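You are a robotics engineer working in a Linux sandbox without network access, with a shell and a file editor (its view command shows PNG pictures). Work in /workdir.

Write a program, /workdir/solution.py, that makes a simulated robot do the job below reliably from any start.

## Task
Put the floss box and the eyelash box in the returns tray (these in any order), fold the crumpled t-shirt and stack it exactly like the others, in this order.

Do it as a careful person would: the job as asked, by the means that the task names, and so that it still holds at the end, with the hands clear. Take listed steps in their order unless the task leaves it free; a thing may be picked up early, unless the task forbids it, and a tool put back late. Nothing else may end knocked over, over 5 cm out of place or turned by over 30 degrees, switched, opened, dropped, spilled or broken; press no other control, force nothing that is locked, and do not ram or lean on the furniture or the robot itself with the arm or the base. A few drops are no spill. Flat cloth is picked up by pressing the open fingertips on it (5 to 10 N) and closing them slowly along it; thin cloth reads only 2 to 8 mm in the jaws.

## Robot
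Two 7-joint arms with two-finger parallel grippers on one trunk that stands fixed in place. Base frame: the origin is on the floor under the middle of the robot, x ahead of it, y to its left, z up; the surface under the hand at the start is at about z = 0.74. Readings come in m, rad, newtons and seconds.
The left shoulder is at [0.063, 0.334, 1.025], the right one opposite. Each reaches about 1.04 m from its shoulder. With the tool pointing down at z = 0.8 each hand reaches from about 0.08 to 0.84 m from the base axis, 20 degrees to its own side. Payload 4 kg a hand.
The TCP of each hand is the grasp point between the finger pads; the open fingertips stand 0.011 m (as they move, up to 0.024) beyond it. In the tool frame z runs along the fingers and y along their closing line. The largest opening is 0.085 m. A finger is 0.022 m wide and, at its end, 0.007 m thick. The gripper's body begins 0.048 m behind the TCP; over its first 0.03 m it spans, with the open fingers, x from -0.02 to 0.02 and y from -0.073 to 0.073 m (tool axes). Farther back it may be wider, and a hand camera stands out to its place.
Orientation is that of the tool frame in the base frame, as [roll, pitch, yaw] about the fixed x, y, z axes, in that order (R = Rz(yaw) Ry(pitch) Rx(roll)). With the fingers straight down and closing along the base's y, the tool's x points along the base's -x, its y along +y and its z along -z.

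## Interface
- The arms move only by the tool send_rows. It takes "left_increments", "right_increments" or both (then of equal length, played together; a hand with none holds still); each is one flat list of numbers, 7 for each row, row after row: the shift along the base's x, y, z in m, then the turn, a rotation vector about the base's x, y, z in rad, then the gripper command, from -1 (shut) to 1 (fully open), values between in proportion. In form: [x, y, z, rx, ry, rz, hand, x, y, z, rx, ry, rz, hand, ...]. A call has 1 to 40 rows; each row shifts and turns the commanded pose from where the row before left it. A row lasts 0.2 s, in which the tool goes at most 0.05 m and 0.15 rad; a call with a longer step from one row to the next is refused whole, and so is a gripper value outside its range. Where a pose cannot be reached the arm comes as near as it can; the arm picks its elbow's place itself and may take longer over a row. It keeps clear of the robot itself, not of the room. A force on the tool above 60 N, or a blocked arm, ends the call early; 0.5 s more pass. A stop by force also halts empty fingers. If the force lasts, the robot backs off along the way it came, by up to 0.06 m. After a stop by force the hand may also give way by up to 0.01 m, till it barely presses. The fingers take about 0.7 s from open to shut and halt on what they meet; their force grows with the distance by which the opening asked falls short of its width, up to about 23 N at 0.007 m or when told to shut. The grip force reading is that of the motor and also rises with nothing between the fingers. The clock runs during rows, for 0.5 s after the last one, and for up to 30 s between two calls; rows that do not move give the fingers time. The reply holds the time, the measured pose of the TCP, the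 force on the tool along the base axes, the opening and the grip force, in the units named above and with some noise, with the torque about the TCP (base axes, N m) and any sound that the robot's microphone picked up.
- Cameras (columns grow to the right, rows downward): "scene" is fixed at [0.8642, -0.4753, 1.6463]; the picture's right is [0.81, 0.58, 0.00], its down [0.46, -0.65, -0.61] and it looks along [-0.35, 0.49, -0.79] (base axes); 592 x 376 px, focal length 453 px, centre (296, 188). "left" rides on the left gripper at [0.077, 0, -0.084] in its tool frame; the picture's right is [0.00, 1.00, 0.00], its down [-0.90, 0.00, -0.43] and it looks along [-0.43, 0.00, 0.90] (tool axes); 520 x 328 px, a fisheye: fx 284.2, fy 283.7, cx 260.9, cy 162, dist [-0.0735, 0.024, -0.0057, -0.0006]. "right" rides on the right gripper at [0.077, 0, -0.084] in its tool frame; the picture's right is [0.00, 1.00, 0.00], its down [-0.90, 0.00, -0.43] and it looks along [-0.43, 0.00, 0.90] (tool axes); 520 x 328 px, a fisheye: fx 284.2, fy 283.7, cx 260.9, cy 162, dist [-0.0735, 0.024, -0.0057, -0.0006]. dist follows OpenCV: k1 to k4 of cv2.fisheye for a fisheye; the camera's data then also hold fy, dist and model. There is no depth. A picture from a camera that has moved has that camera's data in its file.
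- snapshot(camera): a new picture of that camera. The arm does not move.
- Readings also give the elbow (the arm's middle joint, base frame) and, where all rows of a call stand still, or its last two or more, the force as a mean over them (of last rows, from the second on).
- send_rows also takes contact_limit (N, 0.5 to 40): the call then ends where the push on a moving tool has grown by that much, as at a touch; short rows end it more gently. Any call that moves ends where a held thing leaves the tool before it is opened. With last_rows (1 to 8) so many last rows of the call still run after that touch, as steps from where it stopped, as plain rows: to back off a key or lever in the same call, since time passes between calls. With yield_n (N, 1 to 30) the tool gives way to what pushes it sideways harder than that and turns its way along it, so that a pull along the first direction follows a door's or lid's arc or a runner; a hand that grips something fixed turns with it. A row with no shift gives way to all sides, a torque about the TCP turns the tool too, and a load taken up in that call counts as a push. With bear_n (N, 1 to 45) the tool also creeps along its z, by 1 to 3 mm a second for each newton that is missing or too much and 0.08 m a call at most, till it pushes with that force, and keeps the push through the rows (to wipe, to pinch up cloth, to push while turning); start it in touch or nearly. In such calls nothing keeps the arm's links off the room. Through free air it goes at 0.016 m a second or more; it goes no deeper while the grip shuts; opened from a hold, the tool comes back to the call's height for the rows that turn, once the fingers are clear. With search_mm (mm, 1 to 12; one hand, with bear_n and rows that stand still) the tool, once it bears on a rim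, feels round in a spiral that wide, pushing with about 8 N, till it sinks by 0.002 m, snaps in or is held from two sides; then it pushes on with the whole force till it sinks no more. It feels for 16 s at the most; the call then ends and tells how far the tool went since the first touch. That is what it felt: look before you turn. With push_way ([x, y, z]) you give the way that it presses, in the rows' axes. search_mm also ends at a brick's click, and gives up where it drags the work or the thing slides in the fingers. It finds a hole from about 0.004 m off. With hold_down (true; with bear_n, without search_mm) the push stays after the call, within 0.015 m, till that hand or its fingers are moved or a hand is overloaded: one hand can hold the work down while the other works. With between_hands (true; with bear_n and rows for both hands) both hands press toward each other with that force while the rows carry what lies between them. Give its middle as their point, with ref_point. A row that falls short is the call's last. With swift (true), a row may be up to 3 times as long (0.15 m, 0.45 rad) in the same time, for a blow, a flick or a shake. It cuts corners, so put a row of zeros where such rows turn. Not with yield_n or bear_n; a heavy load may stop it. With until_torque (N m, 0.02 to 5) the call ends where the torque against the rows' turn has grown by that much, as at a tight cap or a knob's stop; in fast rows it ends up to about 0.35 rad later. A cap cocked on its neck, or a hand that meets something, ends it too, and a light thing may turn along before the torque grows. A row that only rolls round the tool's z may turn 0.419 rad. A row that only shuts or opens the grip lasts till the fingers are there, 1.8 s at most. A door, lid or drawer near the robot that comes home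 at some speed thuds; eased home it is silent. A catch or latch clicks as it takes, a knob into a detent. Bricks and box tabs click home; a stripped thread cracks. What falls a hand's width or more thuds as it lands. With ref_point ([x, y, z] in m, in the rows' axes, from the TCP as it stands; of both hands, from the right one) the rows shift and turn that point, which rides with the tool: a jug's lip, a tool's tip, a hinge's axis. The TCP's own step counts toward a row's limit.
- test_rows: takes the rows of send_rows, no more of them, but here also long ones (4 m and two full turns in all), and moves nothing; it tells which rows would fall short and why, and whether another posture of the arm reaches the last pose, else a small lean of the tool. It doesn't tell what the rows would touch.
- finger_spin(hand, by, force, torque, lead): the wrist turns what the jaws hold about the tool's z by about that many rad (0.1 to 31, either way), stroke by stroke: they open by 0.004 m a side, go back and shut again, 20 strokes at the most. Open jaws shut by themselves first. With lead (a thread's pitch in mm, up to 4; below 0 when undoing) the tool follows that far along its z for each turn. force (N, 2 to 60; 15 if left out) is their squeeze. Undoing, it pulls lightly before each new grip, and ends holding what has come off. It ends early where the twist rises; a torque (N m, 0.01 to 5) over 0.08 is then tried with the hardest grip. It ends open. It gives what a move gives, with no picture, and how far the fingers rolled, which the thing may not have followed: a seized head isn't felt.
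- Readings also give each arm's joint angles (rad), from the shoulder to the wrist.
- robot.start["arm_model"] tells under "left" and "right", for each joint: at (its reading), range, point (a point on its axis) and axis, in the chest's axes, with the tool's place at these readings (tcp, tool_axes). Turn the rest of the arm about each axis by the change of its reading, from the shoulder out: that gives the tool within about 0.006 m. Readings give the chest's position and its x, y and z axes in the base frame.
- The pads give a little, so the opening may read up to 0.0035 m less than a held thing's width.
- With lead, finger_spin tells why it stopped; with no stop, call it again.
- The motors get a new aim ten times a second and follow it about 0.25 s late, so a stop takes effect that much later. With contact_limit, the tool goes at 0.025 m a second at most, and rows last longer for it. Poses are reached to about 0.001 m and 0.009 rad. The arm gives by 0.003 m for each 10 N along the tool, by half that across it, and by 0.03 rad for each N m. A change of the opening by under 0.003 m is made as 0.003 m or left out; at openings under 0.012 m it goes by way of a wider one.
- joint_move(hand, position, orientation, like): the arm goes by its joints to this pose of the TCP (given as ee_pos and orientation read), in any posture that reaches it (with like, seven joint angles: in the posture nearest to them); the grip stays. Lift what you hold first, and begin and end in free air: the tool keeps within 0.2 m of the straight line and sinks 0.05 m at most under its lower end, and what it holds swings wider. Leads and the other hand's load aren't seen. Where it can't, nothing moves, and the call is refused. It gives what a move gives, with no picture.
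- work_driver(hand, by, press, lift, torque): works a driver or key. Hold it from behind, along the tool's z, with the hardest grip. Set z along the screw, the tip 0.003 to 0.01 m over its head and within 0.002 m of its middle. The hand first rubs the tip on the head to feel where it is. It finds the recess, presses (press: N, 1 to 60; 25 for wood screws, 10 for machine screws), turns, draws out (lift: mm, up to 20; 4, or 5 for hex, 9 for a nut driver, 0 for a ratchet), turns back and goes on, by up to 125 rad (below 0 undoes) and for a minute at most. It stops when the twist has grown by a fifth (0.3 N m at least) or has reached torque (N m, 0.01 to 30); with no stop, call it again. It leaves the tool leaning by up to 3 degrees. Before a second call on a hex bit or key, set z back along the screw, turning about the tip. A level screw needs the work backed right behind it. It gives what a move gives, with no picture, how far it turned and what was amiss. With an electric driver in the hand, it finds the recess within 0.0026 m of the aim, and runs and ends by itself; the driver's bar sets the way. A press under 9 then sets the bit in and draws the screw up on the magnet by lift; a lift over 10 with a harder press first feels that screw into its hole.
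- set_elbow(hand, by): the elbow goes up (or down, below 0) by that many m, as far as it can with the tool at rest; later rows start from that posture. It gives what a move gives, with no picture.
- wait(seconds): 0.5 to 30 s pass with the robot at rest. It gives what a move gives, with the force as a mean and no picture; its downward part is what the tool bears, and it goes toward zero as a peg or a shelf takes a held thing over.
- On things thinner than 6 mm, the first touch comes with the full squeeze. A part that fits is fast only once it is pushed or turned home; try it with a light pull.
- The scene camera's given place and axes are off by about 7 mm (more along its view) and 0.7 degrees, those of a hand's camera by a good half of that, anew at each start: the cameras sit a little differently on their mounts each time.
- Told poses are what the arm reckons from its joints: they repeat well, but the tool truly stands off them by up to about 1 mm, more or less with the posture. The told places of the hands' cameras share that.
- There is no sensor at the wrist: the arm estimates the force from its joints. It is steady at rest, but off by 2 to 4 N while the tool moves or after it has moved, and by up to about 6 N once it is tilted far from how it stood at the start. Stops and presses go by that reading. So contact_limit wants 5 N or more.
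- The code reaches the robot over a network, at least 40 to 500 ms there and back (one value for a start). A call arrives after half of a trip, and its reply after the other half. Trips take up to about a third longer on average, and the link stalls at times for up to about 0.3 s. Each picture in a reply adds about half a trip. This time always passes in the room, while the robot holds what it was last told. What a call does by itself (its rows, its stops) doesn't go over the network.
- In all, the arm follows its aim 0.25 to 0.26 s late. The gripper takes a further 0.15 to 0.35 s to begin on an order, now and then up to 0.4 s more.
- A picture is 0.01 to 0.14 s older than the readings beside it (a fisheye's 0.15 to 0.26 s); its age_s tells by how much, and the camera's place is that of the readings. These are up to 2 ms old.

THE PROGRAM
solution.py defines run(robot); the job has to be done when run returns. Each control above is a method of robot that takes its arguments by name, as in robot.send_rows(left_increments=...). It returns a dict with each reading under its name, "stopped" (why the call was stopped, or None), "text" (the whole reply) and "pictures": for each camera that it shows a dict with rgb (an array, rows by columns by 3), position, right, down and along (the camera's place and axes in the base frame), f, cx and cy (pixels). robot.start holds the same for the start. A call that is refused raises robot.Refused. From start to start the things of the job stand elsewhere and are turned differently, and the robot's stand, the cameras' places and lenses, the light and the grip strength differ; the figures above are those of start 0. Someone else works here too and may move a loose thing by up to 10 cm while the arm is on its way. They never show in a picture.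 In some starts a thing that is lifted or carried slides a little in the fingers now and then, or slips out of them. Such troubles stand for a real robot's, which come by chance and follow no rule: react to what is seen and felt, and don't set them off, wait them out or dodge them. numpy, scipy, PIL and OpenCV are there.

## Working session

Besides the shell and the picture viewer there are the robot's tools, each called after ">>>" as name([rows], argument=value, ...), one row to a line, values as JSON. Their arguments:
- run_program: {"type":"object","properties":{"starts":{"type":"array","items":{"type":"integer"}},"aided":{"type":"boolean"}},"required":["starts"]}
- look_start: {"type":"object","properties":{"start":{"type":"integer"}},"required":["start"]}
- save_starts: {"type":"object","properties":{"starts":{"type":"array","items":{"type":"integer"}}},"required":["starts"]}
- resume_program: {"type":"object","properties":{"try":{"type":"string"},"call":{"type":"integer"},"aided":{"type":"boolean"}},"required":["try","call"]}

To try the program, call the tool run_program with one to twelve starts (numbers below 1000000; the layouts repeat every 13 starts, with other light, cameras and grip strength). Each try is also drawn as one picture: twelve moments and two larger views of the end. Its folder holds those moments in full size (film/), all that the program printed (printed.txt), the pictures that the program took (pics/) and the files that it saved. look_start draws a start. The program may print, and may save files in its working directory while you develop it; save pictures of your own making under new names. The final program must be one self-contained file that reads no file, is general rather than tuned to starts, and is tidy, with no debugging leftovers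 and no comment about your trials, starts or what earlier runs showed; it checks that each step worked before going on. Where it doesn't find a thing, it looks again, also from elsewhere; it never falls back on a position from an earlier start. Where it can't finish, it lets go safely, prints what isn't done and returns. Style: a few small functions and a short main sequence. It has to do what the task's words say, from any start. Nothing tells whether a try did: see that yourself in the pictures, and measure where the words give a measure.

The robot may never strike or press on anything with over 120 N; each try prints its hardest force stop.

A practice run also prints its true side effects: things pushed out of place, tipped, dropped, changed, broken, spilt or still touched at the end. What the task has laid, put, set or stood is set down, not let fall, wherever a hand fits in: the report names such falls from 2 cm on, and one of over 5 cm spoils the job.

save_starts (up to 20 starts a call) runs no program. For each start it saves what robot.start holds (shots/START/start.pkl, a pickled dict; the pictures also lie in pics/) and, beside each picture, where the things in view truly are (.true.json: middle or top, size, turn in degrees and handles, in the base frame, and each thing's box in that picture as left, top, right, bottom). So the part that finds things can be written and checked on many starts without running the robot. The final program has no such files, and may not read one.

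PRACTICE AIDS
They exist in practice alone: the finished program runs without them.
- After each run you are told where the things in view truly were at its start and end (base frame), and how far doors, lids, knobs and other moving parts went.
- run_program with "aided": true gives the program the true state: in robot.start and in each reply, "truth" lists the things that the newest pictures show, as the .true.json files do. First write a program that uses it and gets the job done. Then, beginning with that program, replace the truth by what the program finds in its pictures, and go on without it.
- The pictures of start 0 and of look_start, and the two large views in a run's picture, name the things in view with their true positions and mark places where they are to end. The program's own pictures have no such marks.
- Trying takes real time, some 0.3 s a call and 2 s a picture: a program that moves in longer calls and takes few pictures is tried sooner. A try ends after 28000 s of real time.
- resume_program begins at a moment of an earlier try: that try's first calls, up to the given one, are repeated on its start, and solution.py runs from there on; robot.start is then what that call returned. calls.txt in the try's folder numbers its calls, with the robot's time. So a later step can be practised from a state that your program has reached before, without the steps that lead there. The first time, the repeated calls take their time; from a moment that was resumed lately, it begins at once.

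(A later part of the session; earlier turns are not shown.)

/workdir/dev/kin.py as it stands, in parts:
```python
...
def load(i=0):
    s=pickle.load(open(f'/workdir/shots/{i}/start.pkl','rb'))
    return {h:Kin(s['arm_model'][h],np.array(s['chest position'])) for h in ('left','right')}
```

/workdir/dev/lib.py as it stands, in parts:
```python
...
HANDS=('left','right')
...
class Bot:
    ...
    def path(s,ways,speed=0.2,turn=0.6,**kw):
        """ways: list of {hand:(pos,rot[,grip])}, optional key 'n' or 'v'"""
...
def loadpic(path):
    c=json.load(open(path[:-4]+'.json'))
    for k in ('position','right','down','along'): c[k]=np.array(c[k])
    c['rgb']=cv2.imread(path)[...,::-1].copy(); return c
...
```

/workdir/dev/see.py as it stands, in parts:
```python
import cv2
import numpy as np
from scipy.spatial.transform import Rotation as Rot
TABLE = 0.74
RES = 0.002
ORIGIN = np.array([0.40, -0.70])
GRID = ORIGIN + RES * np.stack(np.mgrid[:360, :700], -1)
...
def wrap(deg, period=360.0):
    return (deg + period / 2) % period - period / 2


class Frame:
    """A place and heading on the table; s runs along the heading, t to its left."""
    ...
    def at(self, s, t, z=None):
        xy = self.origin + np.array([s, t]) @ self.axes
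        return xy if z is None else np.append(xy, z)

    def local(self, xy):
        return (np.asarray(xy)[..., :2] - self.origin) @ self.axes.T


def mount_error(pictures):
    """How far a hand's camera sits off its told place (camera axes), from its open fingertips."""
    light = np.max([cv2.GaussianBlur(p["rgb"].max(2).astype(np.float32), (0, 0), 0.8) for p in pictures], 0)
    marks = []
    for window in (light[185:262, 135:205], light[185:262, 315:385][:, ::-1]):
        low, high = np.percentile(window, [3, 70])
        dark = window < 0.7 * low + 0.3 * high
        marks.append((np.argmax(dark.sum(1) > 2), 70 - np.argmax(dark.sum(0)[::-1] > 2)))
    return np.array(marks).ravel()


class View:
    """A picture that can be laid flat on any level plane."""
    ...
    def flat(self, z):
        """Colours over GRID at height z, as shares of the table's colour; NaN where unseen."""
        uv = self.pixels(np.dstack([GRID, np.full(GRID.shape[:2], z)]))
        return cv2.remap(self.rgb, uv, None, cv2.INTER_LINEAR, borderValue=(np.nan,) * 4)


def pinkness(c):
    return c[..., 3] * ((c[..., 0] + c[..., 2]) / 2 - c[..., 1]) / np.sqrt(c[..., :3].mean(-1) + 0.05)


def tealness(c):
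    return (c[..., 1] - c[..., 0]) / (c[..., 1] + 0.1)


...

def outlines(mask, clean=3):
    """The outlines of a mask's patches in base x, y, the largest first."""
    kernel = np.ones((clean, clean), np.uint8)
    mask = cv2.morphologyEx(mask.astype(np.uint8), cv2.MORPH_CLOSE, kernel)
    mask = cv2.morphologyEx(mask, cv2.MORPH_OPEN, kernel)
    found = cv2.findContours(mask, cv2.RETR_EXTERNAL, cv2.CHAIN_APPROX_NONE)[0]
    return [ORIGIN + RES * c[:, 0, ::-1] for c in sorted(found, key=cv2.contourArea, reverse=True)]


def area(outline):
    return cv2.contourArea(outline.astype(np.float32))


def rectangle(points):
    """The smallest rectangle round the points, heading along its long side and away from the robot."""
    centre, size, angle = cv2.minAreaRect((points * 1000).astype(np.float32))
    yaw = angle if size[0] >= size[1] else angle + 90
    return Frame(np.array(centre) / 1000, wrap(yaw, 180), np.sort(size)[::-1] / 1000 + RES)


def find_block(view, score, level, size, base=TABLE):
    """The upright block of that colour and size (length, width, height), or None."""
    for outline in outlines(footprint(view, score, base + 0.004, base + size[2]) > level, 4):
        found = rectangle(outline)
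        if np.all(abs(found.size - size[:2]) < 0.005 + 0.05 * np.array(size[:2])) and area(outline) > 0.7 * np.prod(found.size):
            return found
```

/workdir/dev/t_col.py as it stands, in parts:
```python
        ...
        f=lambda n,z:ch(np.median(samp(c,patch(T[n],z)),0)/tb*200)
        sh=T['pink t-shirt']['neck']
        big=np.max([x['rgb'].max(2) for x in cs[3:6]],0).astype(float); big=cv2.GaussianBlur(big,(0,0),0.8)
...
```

View /workdir/tmp/z.png

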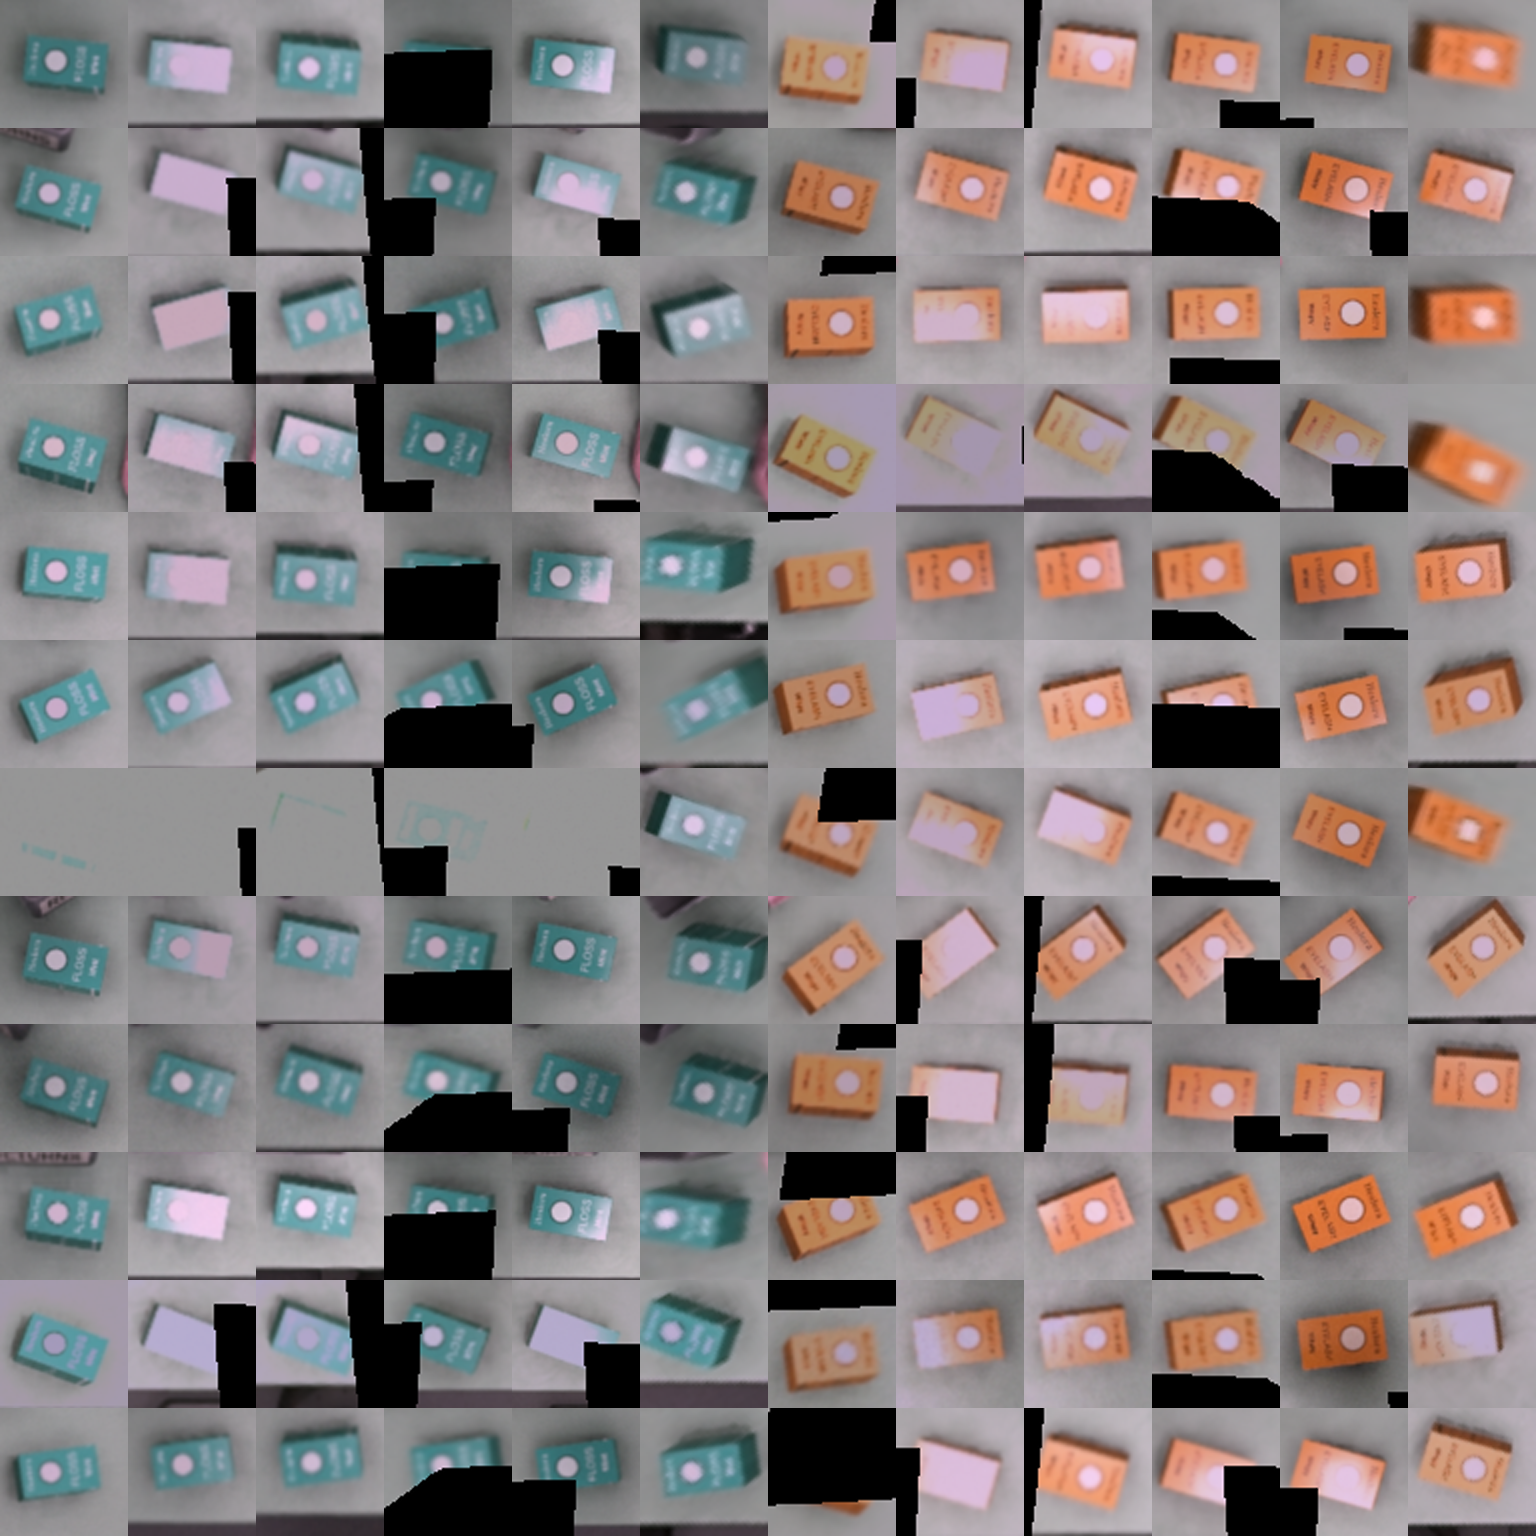

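```bash
cd /workdir; python - <<'E'
s=open('dev/see.py').read()
s=s[:s.index('def tealness')]+'''def share(value, low, high):
    return np.clip((value - low) / (high - low), 0, 1)


def teal(c):
    return share((c[..., 1] - c[..., 0]) / (c[..., 1] + 0.1), 0.05, 0.2)


def orange(c):
    return share((np.minimum(c[..., 0] - 0.1, c[..., 1]) - c[..., 2]) / (c[..., 1] + 0.1), 0.05, 0.22)


def grey(c):
    return share(pinkness(c), 0.03, 0.08) * share(pinkness(c), 0.22, 0.17) * share(c[..., 1], 1.05, 0.95)


def glare(c):
    tint = np.hypot(c[..., 0] - c[..., 1], c[..., 2] - c[..., 1]) / (c[..., 1] + 0.1)
    return share(tint, 0.05, 0.11) * share(c[..., 1], 0.95, 1.05) * share(pinkness(c), 0.25, 0.2)


def fit_block(view, colour, size, near=None, base=TABLE):
    """The best place for an upright block of that colour and size (length, width, height), or None."""
    layers = [view.flat(z) for z in (base + 0.004, base + size[2])]
    seen = np.minimum(*[colour(c) for c in layers])
    if near is not None:
        seen[np.linalg.norm(GRID - near, axis=-1) > 0.14 + size[0] / 2] = 0
    seen = np.nan_to_num(seen, nan=0.5).astype(np.float32)
    reach = int(size[0] * 0.7 / RES) + 5
    offsets = RES * np.stack(np.mgrid[-reach:reach + 1, -reach:reach + 1], -1)

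    def best_at(yaw):
        out = (abs(Frame([0, 0], yaw).local(offsets)) - np.array(size[:2]) / 2).max(-1)
        inside = share(out, RES / 2, -RES / 2) * (out > -0.016)
        outside = share(out, -RES / 2, RES / 2) * (out < 0.008)
        match = cv2.filter2D(seen, -1, inside / inside.sum() - outside / outside.sum())
        return match.max(), yaw, np.unravel_index(match.argmax(), match.shape)

    rough = max(map(best_at, range(0, 180, 10)))[1]
    match, yaw, cell = max(map(best_at, range(rough - 6, rough + 7)))
    return Frame(GRID[cell], wrap(yaw, 180), size), match


'''+s[s.index('def outlines'):s.index('def find_block')]
open('dev/see.py','w').write(s)
E
cat > dev/t_err.py <<'E'
import sys,glob,json,time; sys.path.insert(0,'/workdir/dev')
from lib import loadpic,HANDS
from see import *
D=[]
for r in sorted(glob.glob('runs/013_*')):
    T={t['name']:t for t in sorted(json.load(open(r+'/truth.json')),key=lambda t:t.get('centre',[0,0,0])[2])}
    for h in HANDS:
        cs=[loadpic(f) for f in sorted(glob.glob(r+f'/pics/*_{h}.png'))]
        m=mount_error([cs[0],cs[3],cs[5]]); out=[]; E=[]
        for i,c in enumerate(cs):
            if i in (2,4): continue
            v=View(c)
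            if h=='left': items=[('floss box',teal,(0.08,0.045,0.024)),('returns tray',grey,(0.19,0.13,0.04))]
            else: items=[('eyelash box',orange,(0.085,0.05,0.02))]
            o=''
            for n,sc,size in items:
                tr=np.array(T[n]['centre'][:2]); near=tr if i and 'box' in n else None
                f,q=fit_block(v,(lambda c:np.maximum(sc(c),glare(c))) if near is not None else sc,size,near)
                e=(f.origin-tr)*1000; o+=f" {q*100:.0f}:"+(f"{e[0]:+.0f},{e[1]:+.0f}/{wrap(f.yaw-T[n]['yaw'],90):+.0f}" if abs(e).max()<30 else 'X')
                if q>0.7 and c['along'][2]<-0.97 and c['position'][2]>1.1 and np.abs(e).max()<20: E.append(e)
            out.append(o)
        print(r[-2:],h[0],'|'.join(out))
        if E: D.append([*m,*np.median(E,0)])
D=np.array(D); A=np.c_[D[:,0]+D[:,2],D[:,1]-D[:,3],np.ones(len(D))]
print(D.mean(0),D.std(0))
for k in (4,5):
    w=np.linalg.lstsq(A,D[:,k],rcond=None)[0]; print(w,(A@w-D[:,k]).round(1),(A@w-D[:,k]).std())
E
time python dev/t_err.py
```

```text
t1 l  70:+0,-3/+0 69:+4,-3/+0| 83:-4,-1/-1 78:-2,+3/+1| 82:-6,-1/+0 71:-2,+3/+1| 27:-4,-7/+1 79:-4,+7/+1| 82:-2,+3/+0 45:X
t1 r  76:-3,+6/+1| 76:-1,-4/-1| 72:+1,-4/+0| 78:-1,-2/+0| 86:-1,-4/+0
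10 l  76:-6,+3/+0 62:-13,+6/+1| 76:+6,-5/+0 75:+7,-2/+0| 69:+8,-3/+0 70:+7,-4/+0| 75:+8,-5/-2 76:+7,-2/+0| 85:+6,-3/-1 48:+7,-4/+0
10 r  80:-5,-2/+1| 68:+3,-4/+2| 80:+3,-4/+2| 49:+7,-4/+2| 70:+5,-2/+2
11 l  71:+1,+4/+1 44:-3,+8/+0| 68:-1,-6/+1 84:-3,-4/+0| 77:+1,-6/+0 73:-3,-6/+0| 61:-1,-6/-2 69:-5,-4/+0| 71:-1,-4/+1 52:-3,-4/+1
11 r  79:-4,-1/-1| 76:+2,+3/+2| 78:-2,+1/+0| 81:+6,-3/-1| 86:+6,-1/-1
12 l  67:-4,-1/-1 39:X| 78:+0,-1/-1 81:+2,+0/-1| 71:+0,+1/-1 69:+2,+0/+0| 79:+2,+3/-1 75:+4,+4/+0| 83:+2,-1/-1 60:+4,+0/-1
12 r  81:-7,+1/+1| 40:+9,+3/-1| 66:+9,+3/+0| 50:+11,+3/+2| 58:+7,+3/+1
16 l  76:+2,-3/+0 75:+6,-6/+0| 81:-4,+1/-2 81:-2,+2/+0| 82:-4,+3/+0 71:-2,+2/+0| 32:-2,+5/-1 83:-2,+6/+0| 78:-2,+5/-1 53:-2,+4/+1
16 r  76:-2,-1/+0| 80:+4,+7/+1| 70:+4,+7/+1| 82:+4,+9/+0| 87:+2,+5/+0
t2 l  81:-3,-2/-1 53:+0,-10/+0| 85:+3,+4/-1 86:+4,+4/+0| 86:+3,+6/-1 80:+4,+4/+0| 57:+7,+4/+0 84:+4,+6/+0| 83:+3,+2/-1 54:+2,+2/+0
t2 r  77:+8,+1/+0| 75:-8,+1/+0| 72:-8,+3/+0| 33:-4,-3/+1| 83:-4,+1/+1
t4 l  25:X 20:X| 25:X 22:X| 27:X 23:X| 25:X 22:X| 25:X 21:X
t4 r  62:+0,+0/-1| 75:+0,+4/+1| 76:-2,+4/+2| 74:+2,+6/+0| 88:+0,+4/+0
t5 l  77:-5,-2/+0 64:-5,-2/+0| 79:+9,+2/-1 84:+7,+2/+0| 81:+9,+2/+0 78:+7,+2/+0| 68:+9,+0/+0 78:+9,+2/+0| 85:+7,+2/+0 55:+7,+2/+0
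t5 r  76:-5,-7/+0| 64:+1,+13/+0| 58:+1,+11/+0| 55:+3,+7/+0| 64:+5,+9/+0
t6 l  76:-2,+1/-1 47:-4,+2/-1| 77:+2,+3/-1 81:+2,+0/+0| 82:+2,+1/-1 67:+2,+0/+0| 56:+4,+1/+1 69:+4,+0/+0| 80:+2,+1/-1 53:+2,-2/+0
t6 r  75:+6,-9/+0| 75:-10,+7/+0| 57:-16,+5/+0| 69:-6,+1/+2| 76:-6,+5/-1
t7 l  73:-1,-4/-1 72:-6,-4/+1| 87:+1,+4/-2 78:-2,+4/+1| 89:+3,+4/-1 75:+0,+4/+1| 43:+1,+0/-1 72:-2,+0/+1| 85:+1,+6/+0 53:+0,+4/+1
t7 r  58:-1,+0/+1| 82:+1,+2/+1| 66:-3,+2/+2| 81:+1,-2/+0| 82:+1,+0/+1
t8 l  70:-4,-1/+1 83:-3,-1/-1| 66:+0,-1/-1 79:+5,+1/-1| 69:+2,+3/-1 75:+3,+1/-1| 69:+4,+3/-1 76:+5,+7/-1| 71:+2,-1/+1 64:+5,+3/-1
t8 r  57:-12,-3/-1| 72:+4,+3/+2| 63:+0,+3/+4| 79:+2,-1/-1| 81:+4,+1/-1
t9 l  83:-1,+4/+0 59:-11,+0/+0| 85:+7,+0/+0 77:+3,-2/+0| 86:+9,-2/+0 61:+3,-2/+0| 51:+9,-4/-3 57:+3,-6/+1| 70:+5,-2/-2 51:+3,-4/-1
t9 r  25:X| 68:-9,+5/+0| 61:-9,+3/+0| 55:-5,+7/-1| 68:-5,+5/-2
[24.25  32.6   24.35  31.35   1.05   1.025] [6.21992765 6.34350061 5.99395529 5.58815712 4.6848159  3.42955901]
[-0.33485223 -0.04276711 17.37727718] [-0.7  3.8 -1.4  1.1  0.3  3.2 -0.8 -0.5 -4.2 -1.6 -0.1  1.7 -3.8  1.5
  4.2  2.6 -3.1 -1.4  2.6 -3.2] 2.4782322085459167
[ 0.053405   -0.24706453 -1.26165248] [ 1.3  1.8 -0.2  1.6  2.1 -2.9 -0.4  3.  -4.4 -2.4  0.6 -2.3 -0.3 -0.8
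 -3.3  0.9  1.3 -0.6  3.4  1.6] 2.1028239968692435
real	1m28.558s
user	1m26.242s
sys	0m2.905s
```

```bash
cd /workdir; cat > dev/t_lay.py <<'E'
import sys,glob,json; sys.path.insert(0,'/workdir/dev')
from see import *
import os
def rect(t,swap):
    f=Frame(t['centre'],t['yaw']); a,b=t['size'][:2]
    return np.array([f.at(i*a/2,j*b/2) for i,j in((1,1),(1,-1),(-1,-1),(-1,1))])
sh=np.array([(0,.16),(.26,.16),(.235,.205),(.335,.255),(.40,.135),(.445,.055),(.42,0)]); sh=np.vstack([sh,(sh*[1,-1])[-2::-1]])
dense=lambda P:np.vstack([np.linspace(P[i-1],P[i],12) for i in range(len(P))])
ims=[]
for k in range(13):
    T={}
    for f in glob.glob(f'shots/{k}/**/*.true.json',recursive=True):
        d=json.load(open(f)); d=d if isinstance(d,list) else d['things']
        for t in d: T.setdefault(t['name'],t)
    tr=rect(T['returns tray'],0); pl=rect(T['folded pink t-shirt'],0)
    def clear(xh,y,a):
        S=dense(np.array([Frame([xh,y],180+a).at(*p) for p in sh]))
        return min(-max(cv2.pointPolygonTest((R*1000).astype(np.float32),tuple(p*1000),True) for p in S)/1000 for R in (tr,pl))
    o=[]
    for xh in (0.92,0.89):
        o.append(max((round(clear(xh,y,0),3),round(y,3)) for y in np.arange(-0.1,0.2,0.01)))
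    print(k,o,'pile',T['folded pink t-shirt']['centre'][:2],wrap(T['folded pink t-shirt']['yaw']+90,180),'tray',T['returns tray']['centre'][:2],'shirt',T['pink t-shirt']['centre'][:2])
    im=np.full((300,560,3),255,np.uint8); px=lambda P:np.int32([((0.6-p[1])/0.0022,(1.08-p[0])/0.0022) for p in P])
    cv2.polylines(im,[px(tr),px(pl)],True,(0,0,0)); cv2.polylines(im,[px([Frame([0.92,o[0][1]],180).at(*p) for p in sh])],True,(0,0,255)); cv2.polylines(im,[px([(0.49,.6),(0.49,-.6)])],True,(0,150,0)); cv2.putText(im,str(k),(5,15),0,.5,(0,0,0)); ims.append(im)
ims+=[im*0]*2
cv2.imwrite('tmp/z.png',cv2.resize(np.vstack([np.hstack(ims[i:i+3]) for i in range(0,15,3)]),None,fx=.7,fy=.7,interpolation=cv2.INTER_AREA))
E
python dev/t_lay.py
```

```text
0 [(0.027, np.float64(0.05)), (0.034, np.float64(0.05))] pile [0.824, -0.273] -21.0 tray [0.767, 0.358] shirt [0.746, 0.118]Traceback (most recent call last):
  File "/workdir/dev/t_lay.py", line 15, in <module>
    tr=rect(T['returns tray'],0); pl=rect(T['folded pink t-shirt'],0)
                                          ~^^^^^^^^^^^^^^^^^^^^^^^
KeyError: 'folded pink t-shirt'
```

View /workdir/tmp/z.png

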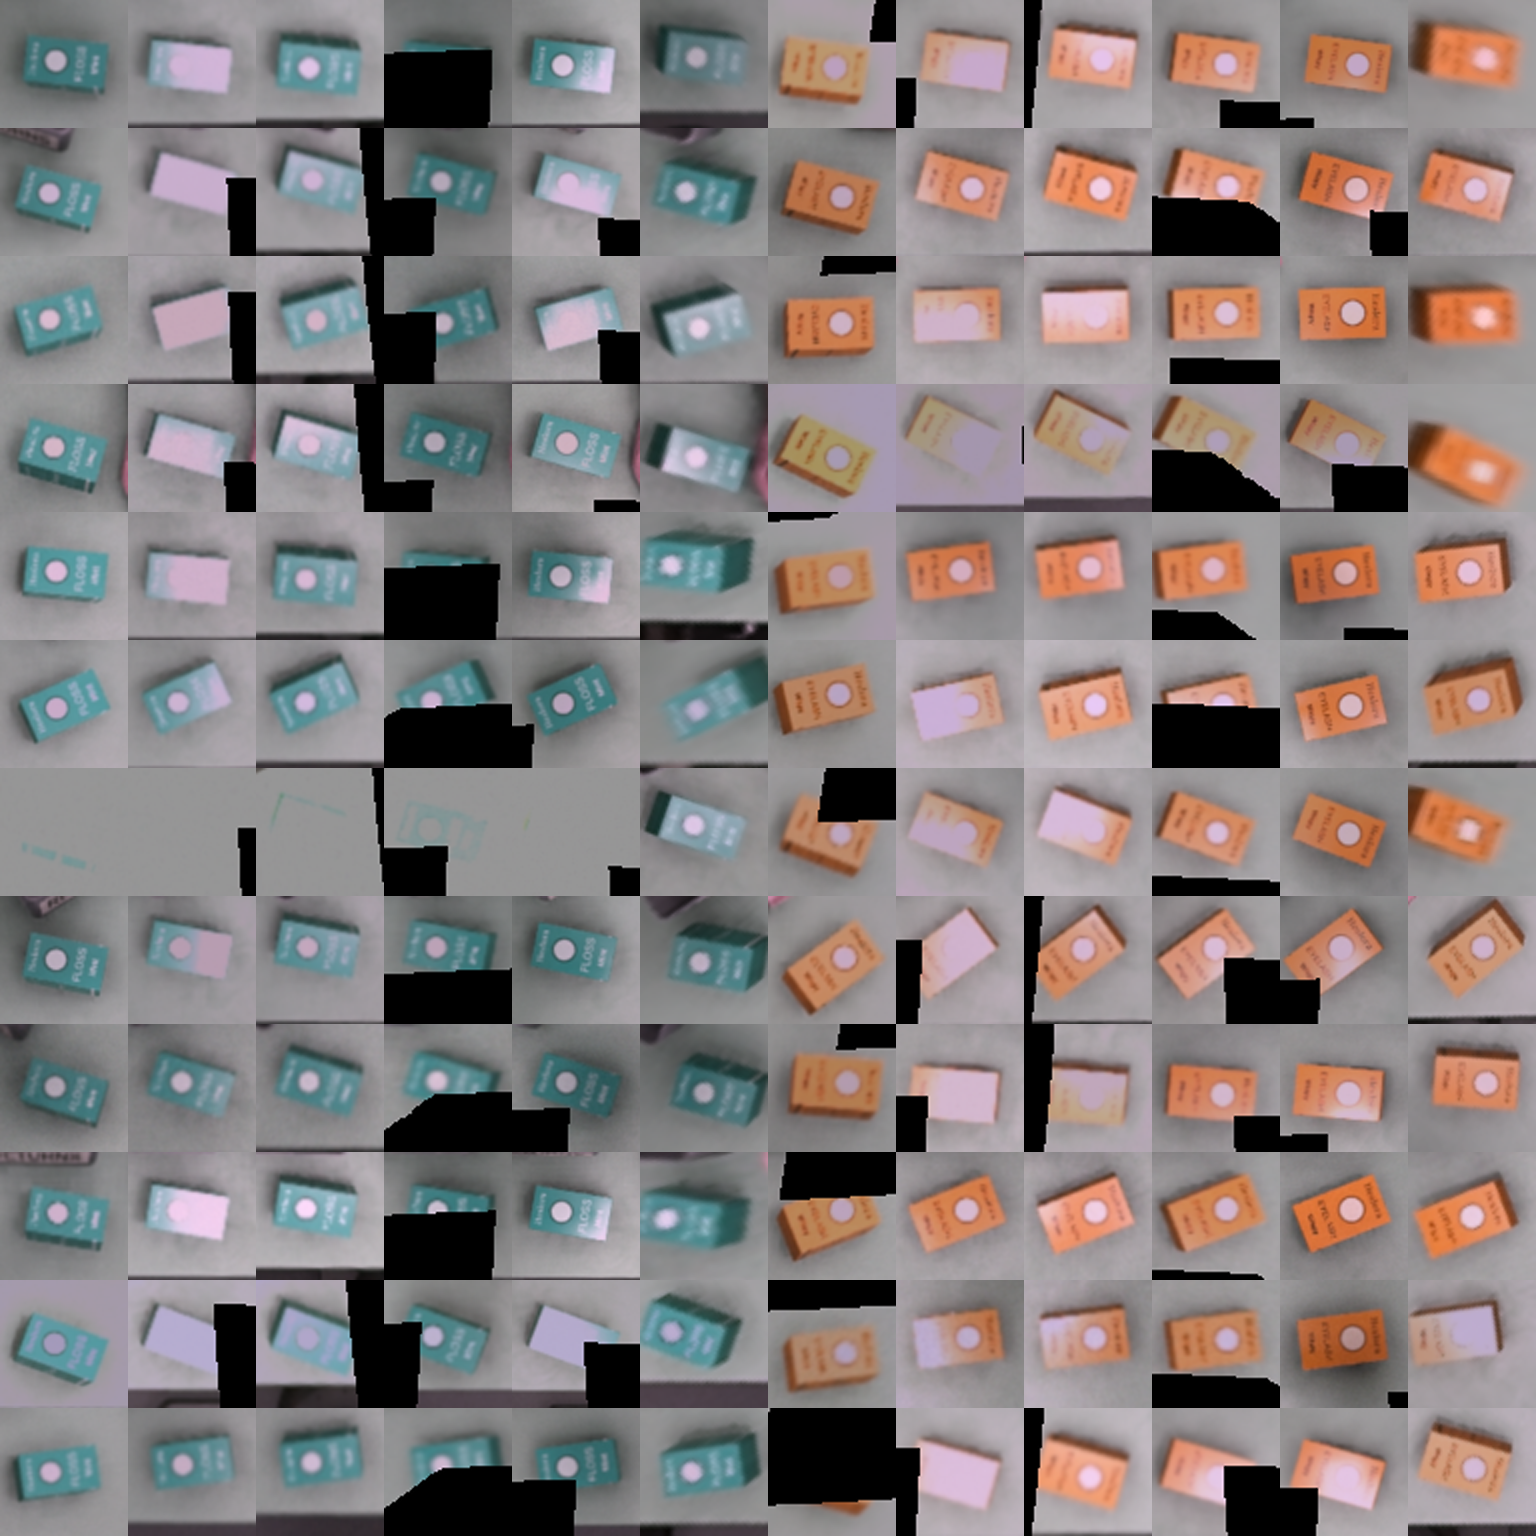

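```bash
cd /workdir; python - <<'E'
s=open('dev/t_lay.py').read()
s=s.replace("    tr=rect(","    if k: T={t['name']:t for t in json.load(open(f'runs/013_start{16 if k==3 else k}/truth.json'))[::-1]}\n    tr=rect(").replace("round(y,3))","float(round(y,3)))")
open('dev/t_lay.py','w').write(s)
E
python dev/t_lay.py
```

```text
0 [(0.027, 0.05), (0.034, 0.05)] pile [0.824, -0.273] -21.0 tray [0.767, 0.358] shirt [0.746, 0.118]
1 [(0.048, -0.02), (0.052, -0.01)] pile [0.821, -0.352] -17.0 tray [0.754, 0.329] shirt [0.715, 0.03]
2 [(0.023, 0.05), (0.032, 0.06)] pile [0.849, -0.242] 10.0 tray [0.758, 0.358] shirt [0.672, 0.094]
3 [(-0.007, 0.02), (0.009, 0.04)] pile [0.872, -0.253] -17.0 tray [0.746, 0.31] shirt [0.701, 0.046]
4 [(0.064, -0.07), (0.072, -0.06)] pile [0.856, -0.404] 11.0 tray [0.753, 0.304] shirt [0.743, 0.032]
5 [(0.044, -0.0), (0.063, -0.0)] pile [0.808, -0.348] 3.0 tray [0.747, 0.352] shirt [0.677, 0.02]
6 [(0.077, 0.11), (0.087, 0.1)] pile [0.801, -0.289] -8.0 tray [0.742, 0.448] shirt [0.707, 0.141]
7 [(0.023, -0.0), (0.043, -0.01)] pile [0.821, -0.31] 2.0 tray [0.726, 0.322] shirt [0.698, 0.085]
8 [(0.034, 0.04), (0.044, 0.05)] pile [0.865, -0.284] -22.0 tray [0.719, 0.387] shirt [0.77, 0.035]
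9 [(0.07, 0.11), (0.075, 0.11)] pile [0.845, -0.267] 34.0 tray [0.753, 0.48] shirt [0.652, 0.161]
10 [(0.057, -0.08), (0.07, -0.08)] pile [0.76, -0.456] 5.0 tray [0.739, 0.258] shirt [0.743, -0.013]
11 [(0.089, 0.04), (0.102, 0.04)] pile [0.807, -0.368] -5.0 tray [0.745, 0.4] shirt [0.701, 0.024]
12 [(0.068, 0.03), (0.076, 0.03)] pile [0.829, -0.346] -32.0 tray [0.728, 0.4] shirt [0.658, 0.046]
```

View /workdir/tmp/z.png

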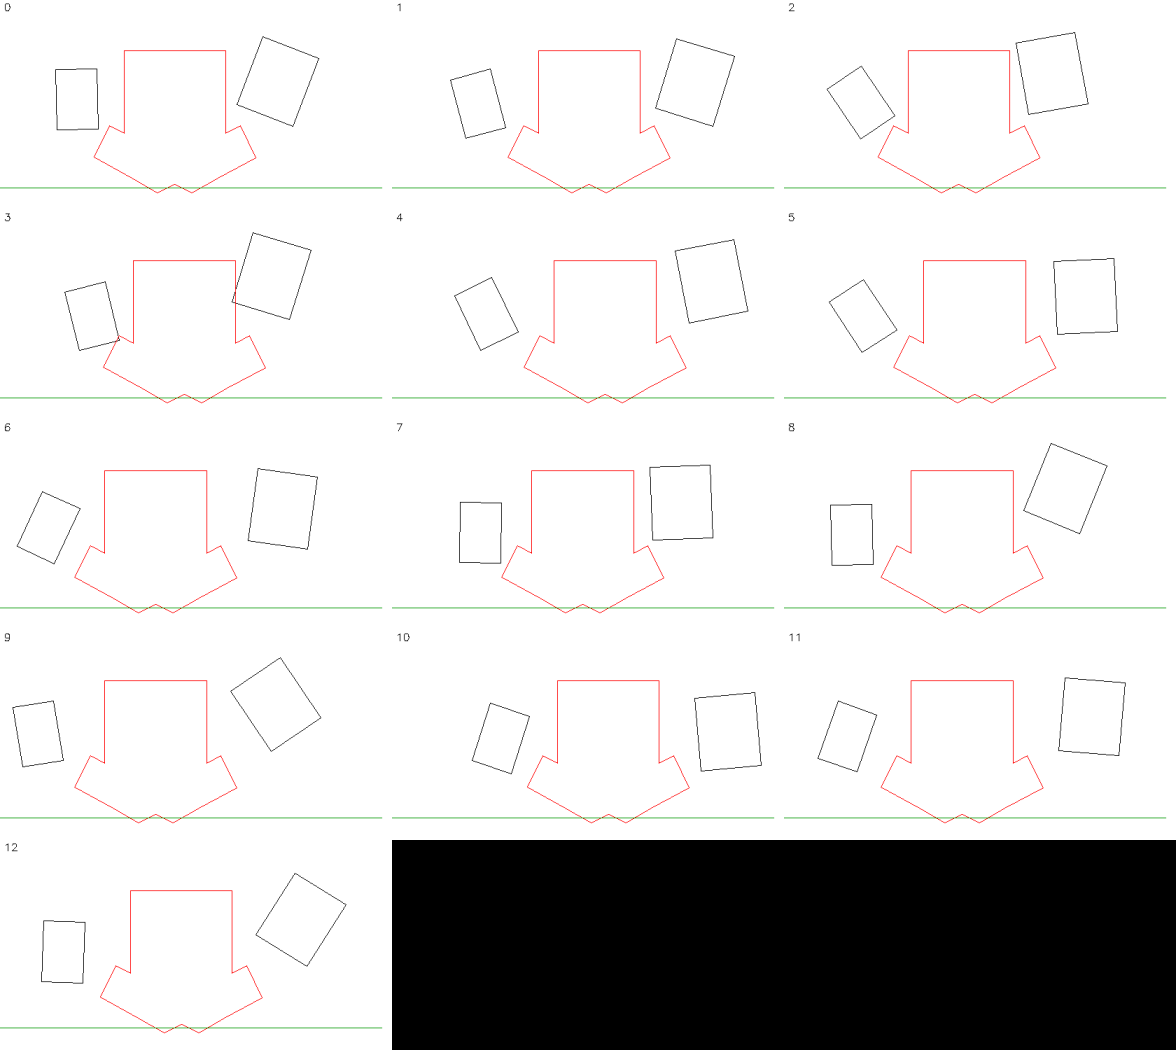

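```bash
cd /workdir; python - <<'E'
s=open('dev/see.py').read()
s=s.replace('''    return np.array(marks).ravel()
''','''    (top_l, in_l), (top_r, in_r) = marks
    shift = np.array([(in_r - in_l + 1) * 0.00027, (50 - top_l - top_r) * 0.0003, (64 - in_l - in_r) * 0.0005])
    return shift if abs(shift).max() < 0.011 and abs(top_l - top_r) < 6 else np.zeros(3)
''')
s+='''

def merged(views, score, z):
    """A score over GRID, taken mostly from the view that looks most steeply down on each place."""
    total = weights = 1e-12
    for view in views:
        value = score(view.flat(z))
        weight = np.isfinite(value) / (0.1 + np.linalg.norm(GRID - view.position[:2], axis=-1)) ** 4
        total, weights = total + weight * np.nan_to_num(value), weights + weight
    return total / weights


def cloth(c):
    value = pinkness(c)
    return value / np.percentile(np.append(value[value > 0.17], 0.3), 60)


def tips_of(outline):
    """The corners of the largest triangle in an outline."""
    hull = cv2.convexHull(outline.astype(np.float32))[:, 0].astype(float)
    return np.array(max(combinations(hull, 3), key=lambda p: area(np.array(p))))
'''
s=s.replace("import cv2\n","from itertools import combinations\n\nimport cv2\n",1)
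open('dev/see.py','w').write(s)
E
cat > dev/t_sh.py <<'E'
import sys,glob,json,time; sys.path.insert(0,'/workdir/dev')
from lib import loadpic,HANDS
from see import *
ims=[]
def draw(views,z=0.748):
    im=np.dstack([merged(views,lambda c:c[...,k],z) for k in (2,1,0)]); return np.ascontiguousarray(np.clip(im*160,0,255).astype(np.uint8))
px=lambda P:np.int32(np.round((np.array(P)[...,:2]-ORIGIN)/RES))[...,::-1]
for r in sorted(glob.glob('runs/013_*')):
    T={t['name']:t for t in sorted(json.load(open(r+'/truth.json')),key=lambda t:t.get('centre',[0,0,0])[2])}
    V={}
    for h in HANDS:
        cs=[loadpic(f) for f in sorted(glob.glob(r+f'/pics/*_{h}.png'))]
        m=mount_error([cs[0],cs[3],cs[5]]); V[h]=[View(c,m) for c in cs]
    vs=[V[h][5] for h in HANDS if not V[h][5].dazzled]
    ol=outlines(merged(vs,cloth,0.748)>0.55)[:2]; ol=min(ol,key=lambda o:abs(o[:,1].mean()))
    im=draw(vs); cv2.polylines(im,[px(ol)],True,(255,0,0))
    t=tips_of(ol)
    for p in t: cv2.circle(im,tuple(map(int,px(p))),3,(0,255,0),-1)
    for p in T['pink t-shirt']['own_corners']: cv2.circle(im,tuple(map(int,px(p))),2,(0,0,255),-1)
    ims.append(cv2.resize(im[30:290,200:510][::-1,::-1],None,fx=1.3,fy=1.3))
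    # pile
    a,b=V['right'][3],V['right'][4]
    po=max(outlines(cloth(a.flat(0.79))>0.55)[:2],key=lambda o:-o[:,1].mean()); R=rectangle(po); ins=(abs(R.local(GRID))<R.size*0.4).all(-1)
    zs=np.arange(0.75,0.86,0.004); e=[np.nanmean(abs(cloth(a.flat(z))-cloth(b.flat(z)))[ins]) for z in zs]; z=zs[np.argmin(e)]
    po=max(outlines(cloth(a.flat(z-0.006))>0.55)[:2],key=lambda o:-o[:,1].mean()); R=rectangle(po); P=T['folded pink t-shirt']
    print(r[-2:],round(area(ol),3),'pile z',z.round(3),R.size.round(3),((R.origin-P['centre'][:2])*1000).round(),round(wrap(R.yaw-P['yaw'],90),1))
cv2.imwrite('tmp/z.png',np.vstack([np.hstack(ims[i:i+4]) for i in range(0,12,4)]))
E
time python dev/t_sh.py
```

```text
t1 0.155 pile z 0.794 [0.225 0.183] [-7. -0.] 1.7
10 0.164 pile z 0.798 [0.221 0.186] [-1.  1.] 1.3
11 0.058 pile z 0.798 [0.225 0.183] [-2.  3.] 2.3
12 0.161 pile z 0.798 [0.226 0.186] [1. 4.] 1.2
16 0.058 pile z 0.798 [0.226 0.194] [-2.  5.] 0.4
t2 0.192 pile z 0.798 [0.226 0.19 ] [-1. -1.] 0.6
t4 0.058 pile z 0.794 [0.227 0.185] [-2.  2.] 2.0
t5 0.161 pile z 0.798 [0.225 0.185] [-1.  6.] -0.6
t6 0.156 pile z 0.802 [0.222 0.186] [-4.  1.] 0.9
t7 0.155 pile z 0.802 [0.223 0.184] [-1.  4.] 0.4
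t8 0.269 pile z 0.798 [0.226 0.191] [-3. -3.] 0.2
t9 0.203 pile z 0.798 [0.228 0.184] [-3. -0.] 1.5
real	0m29.619s
user	0m25.676s
sys	0m4.025s
```

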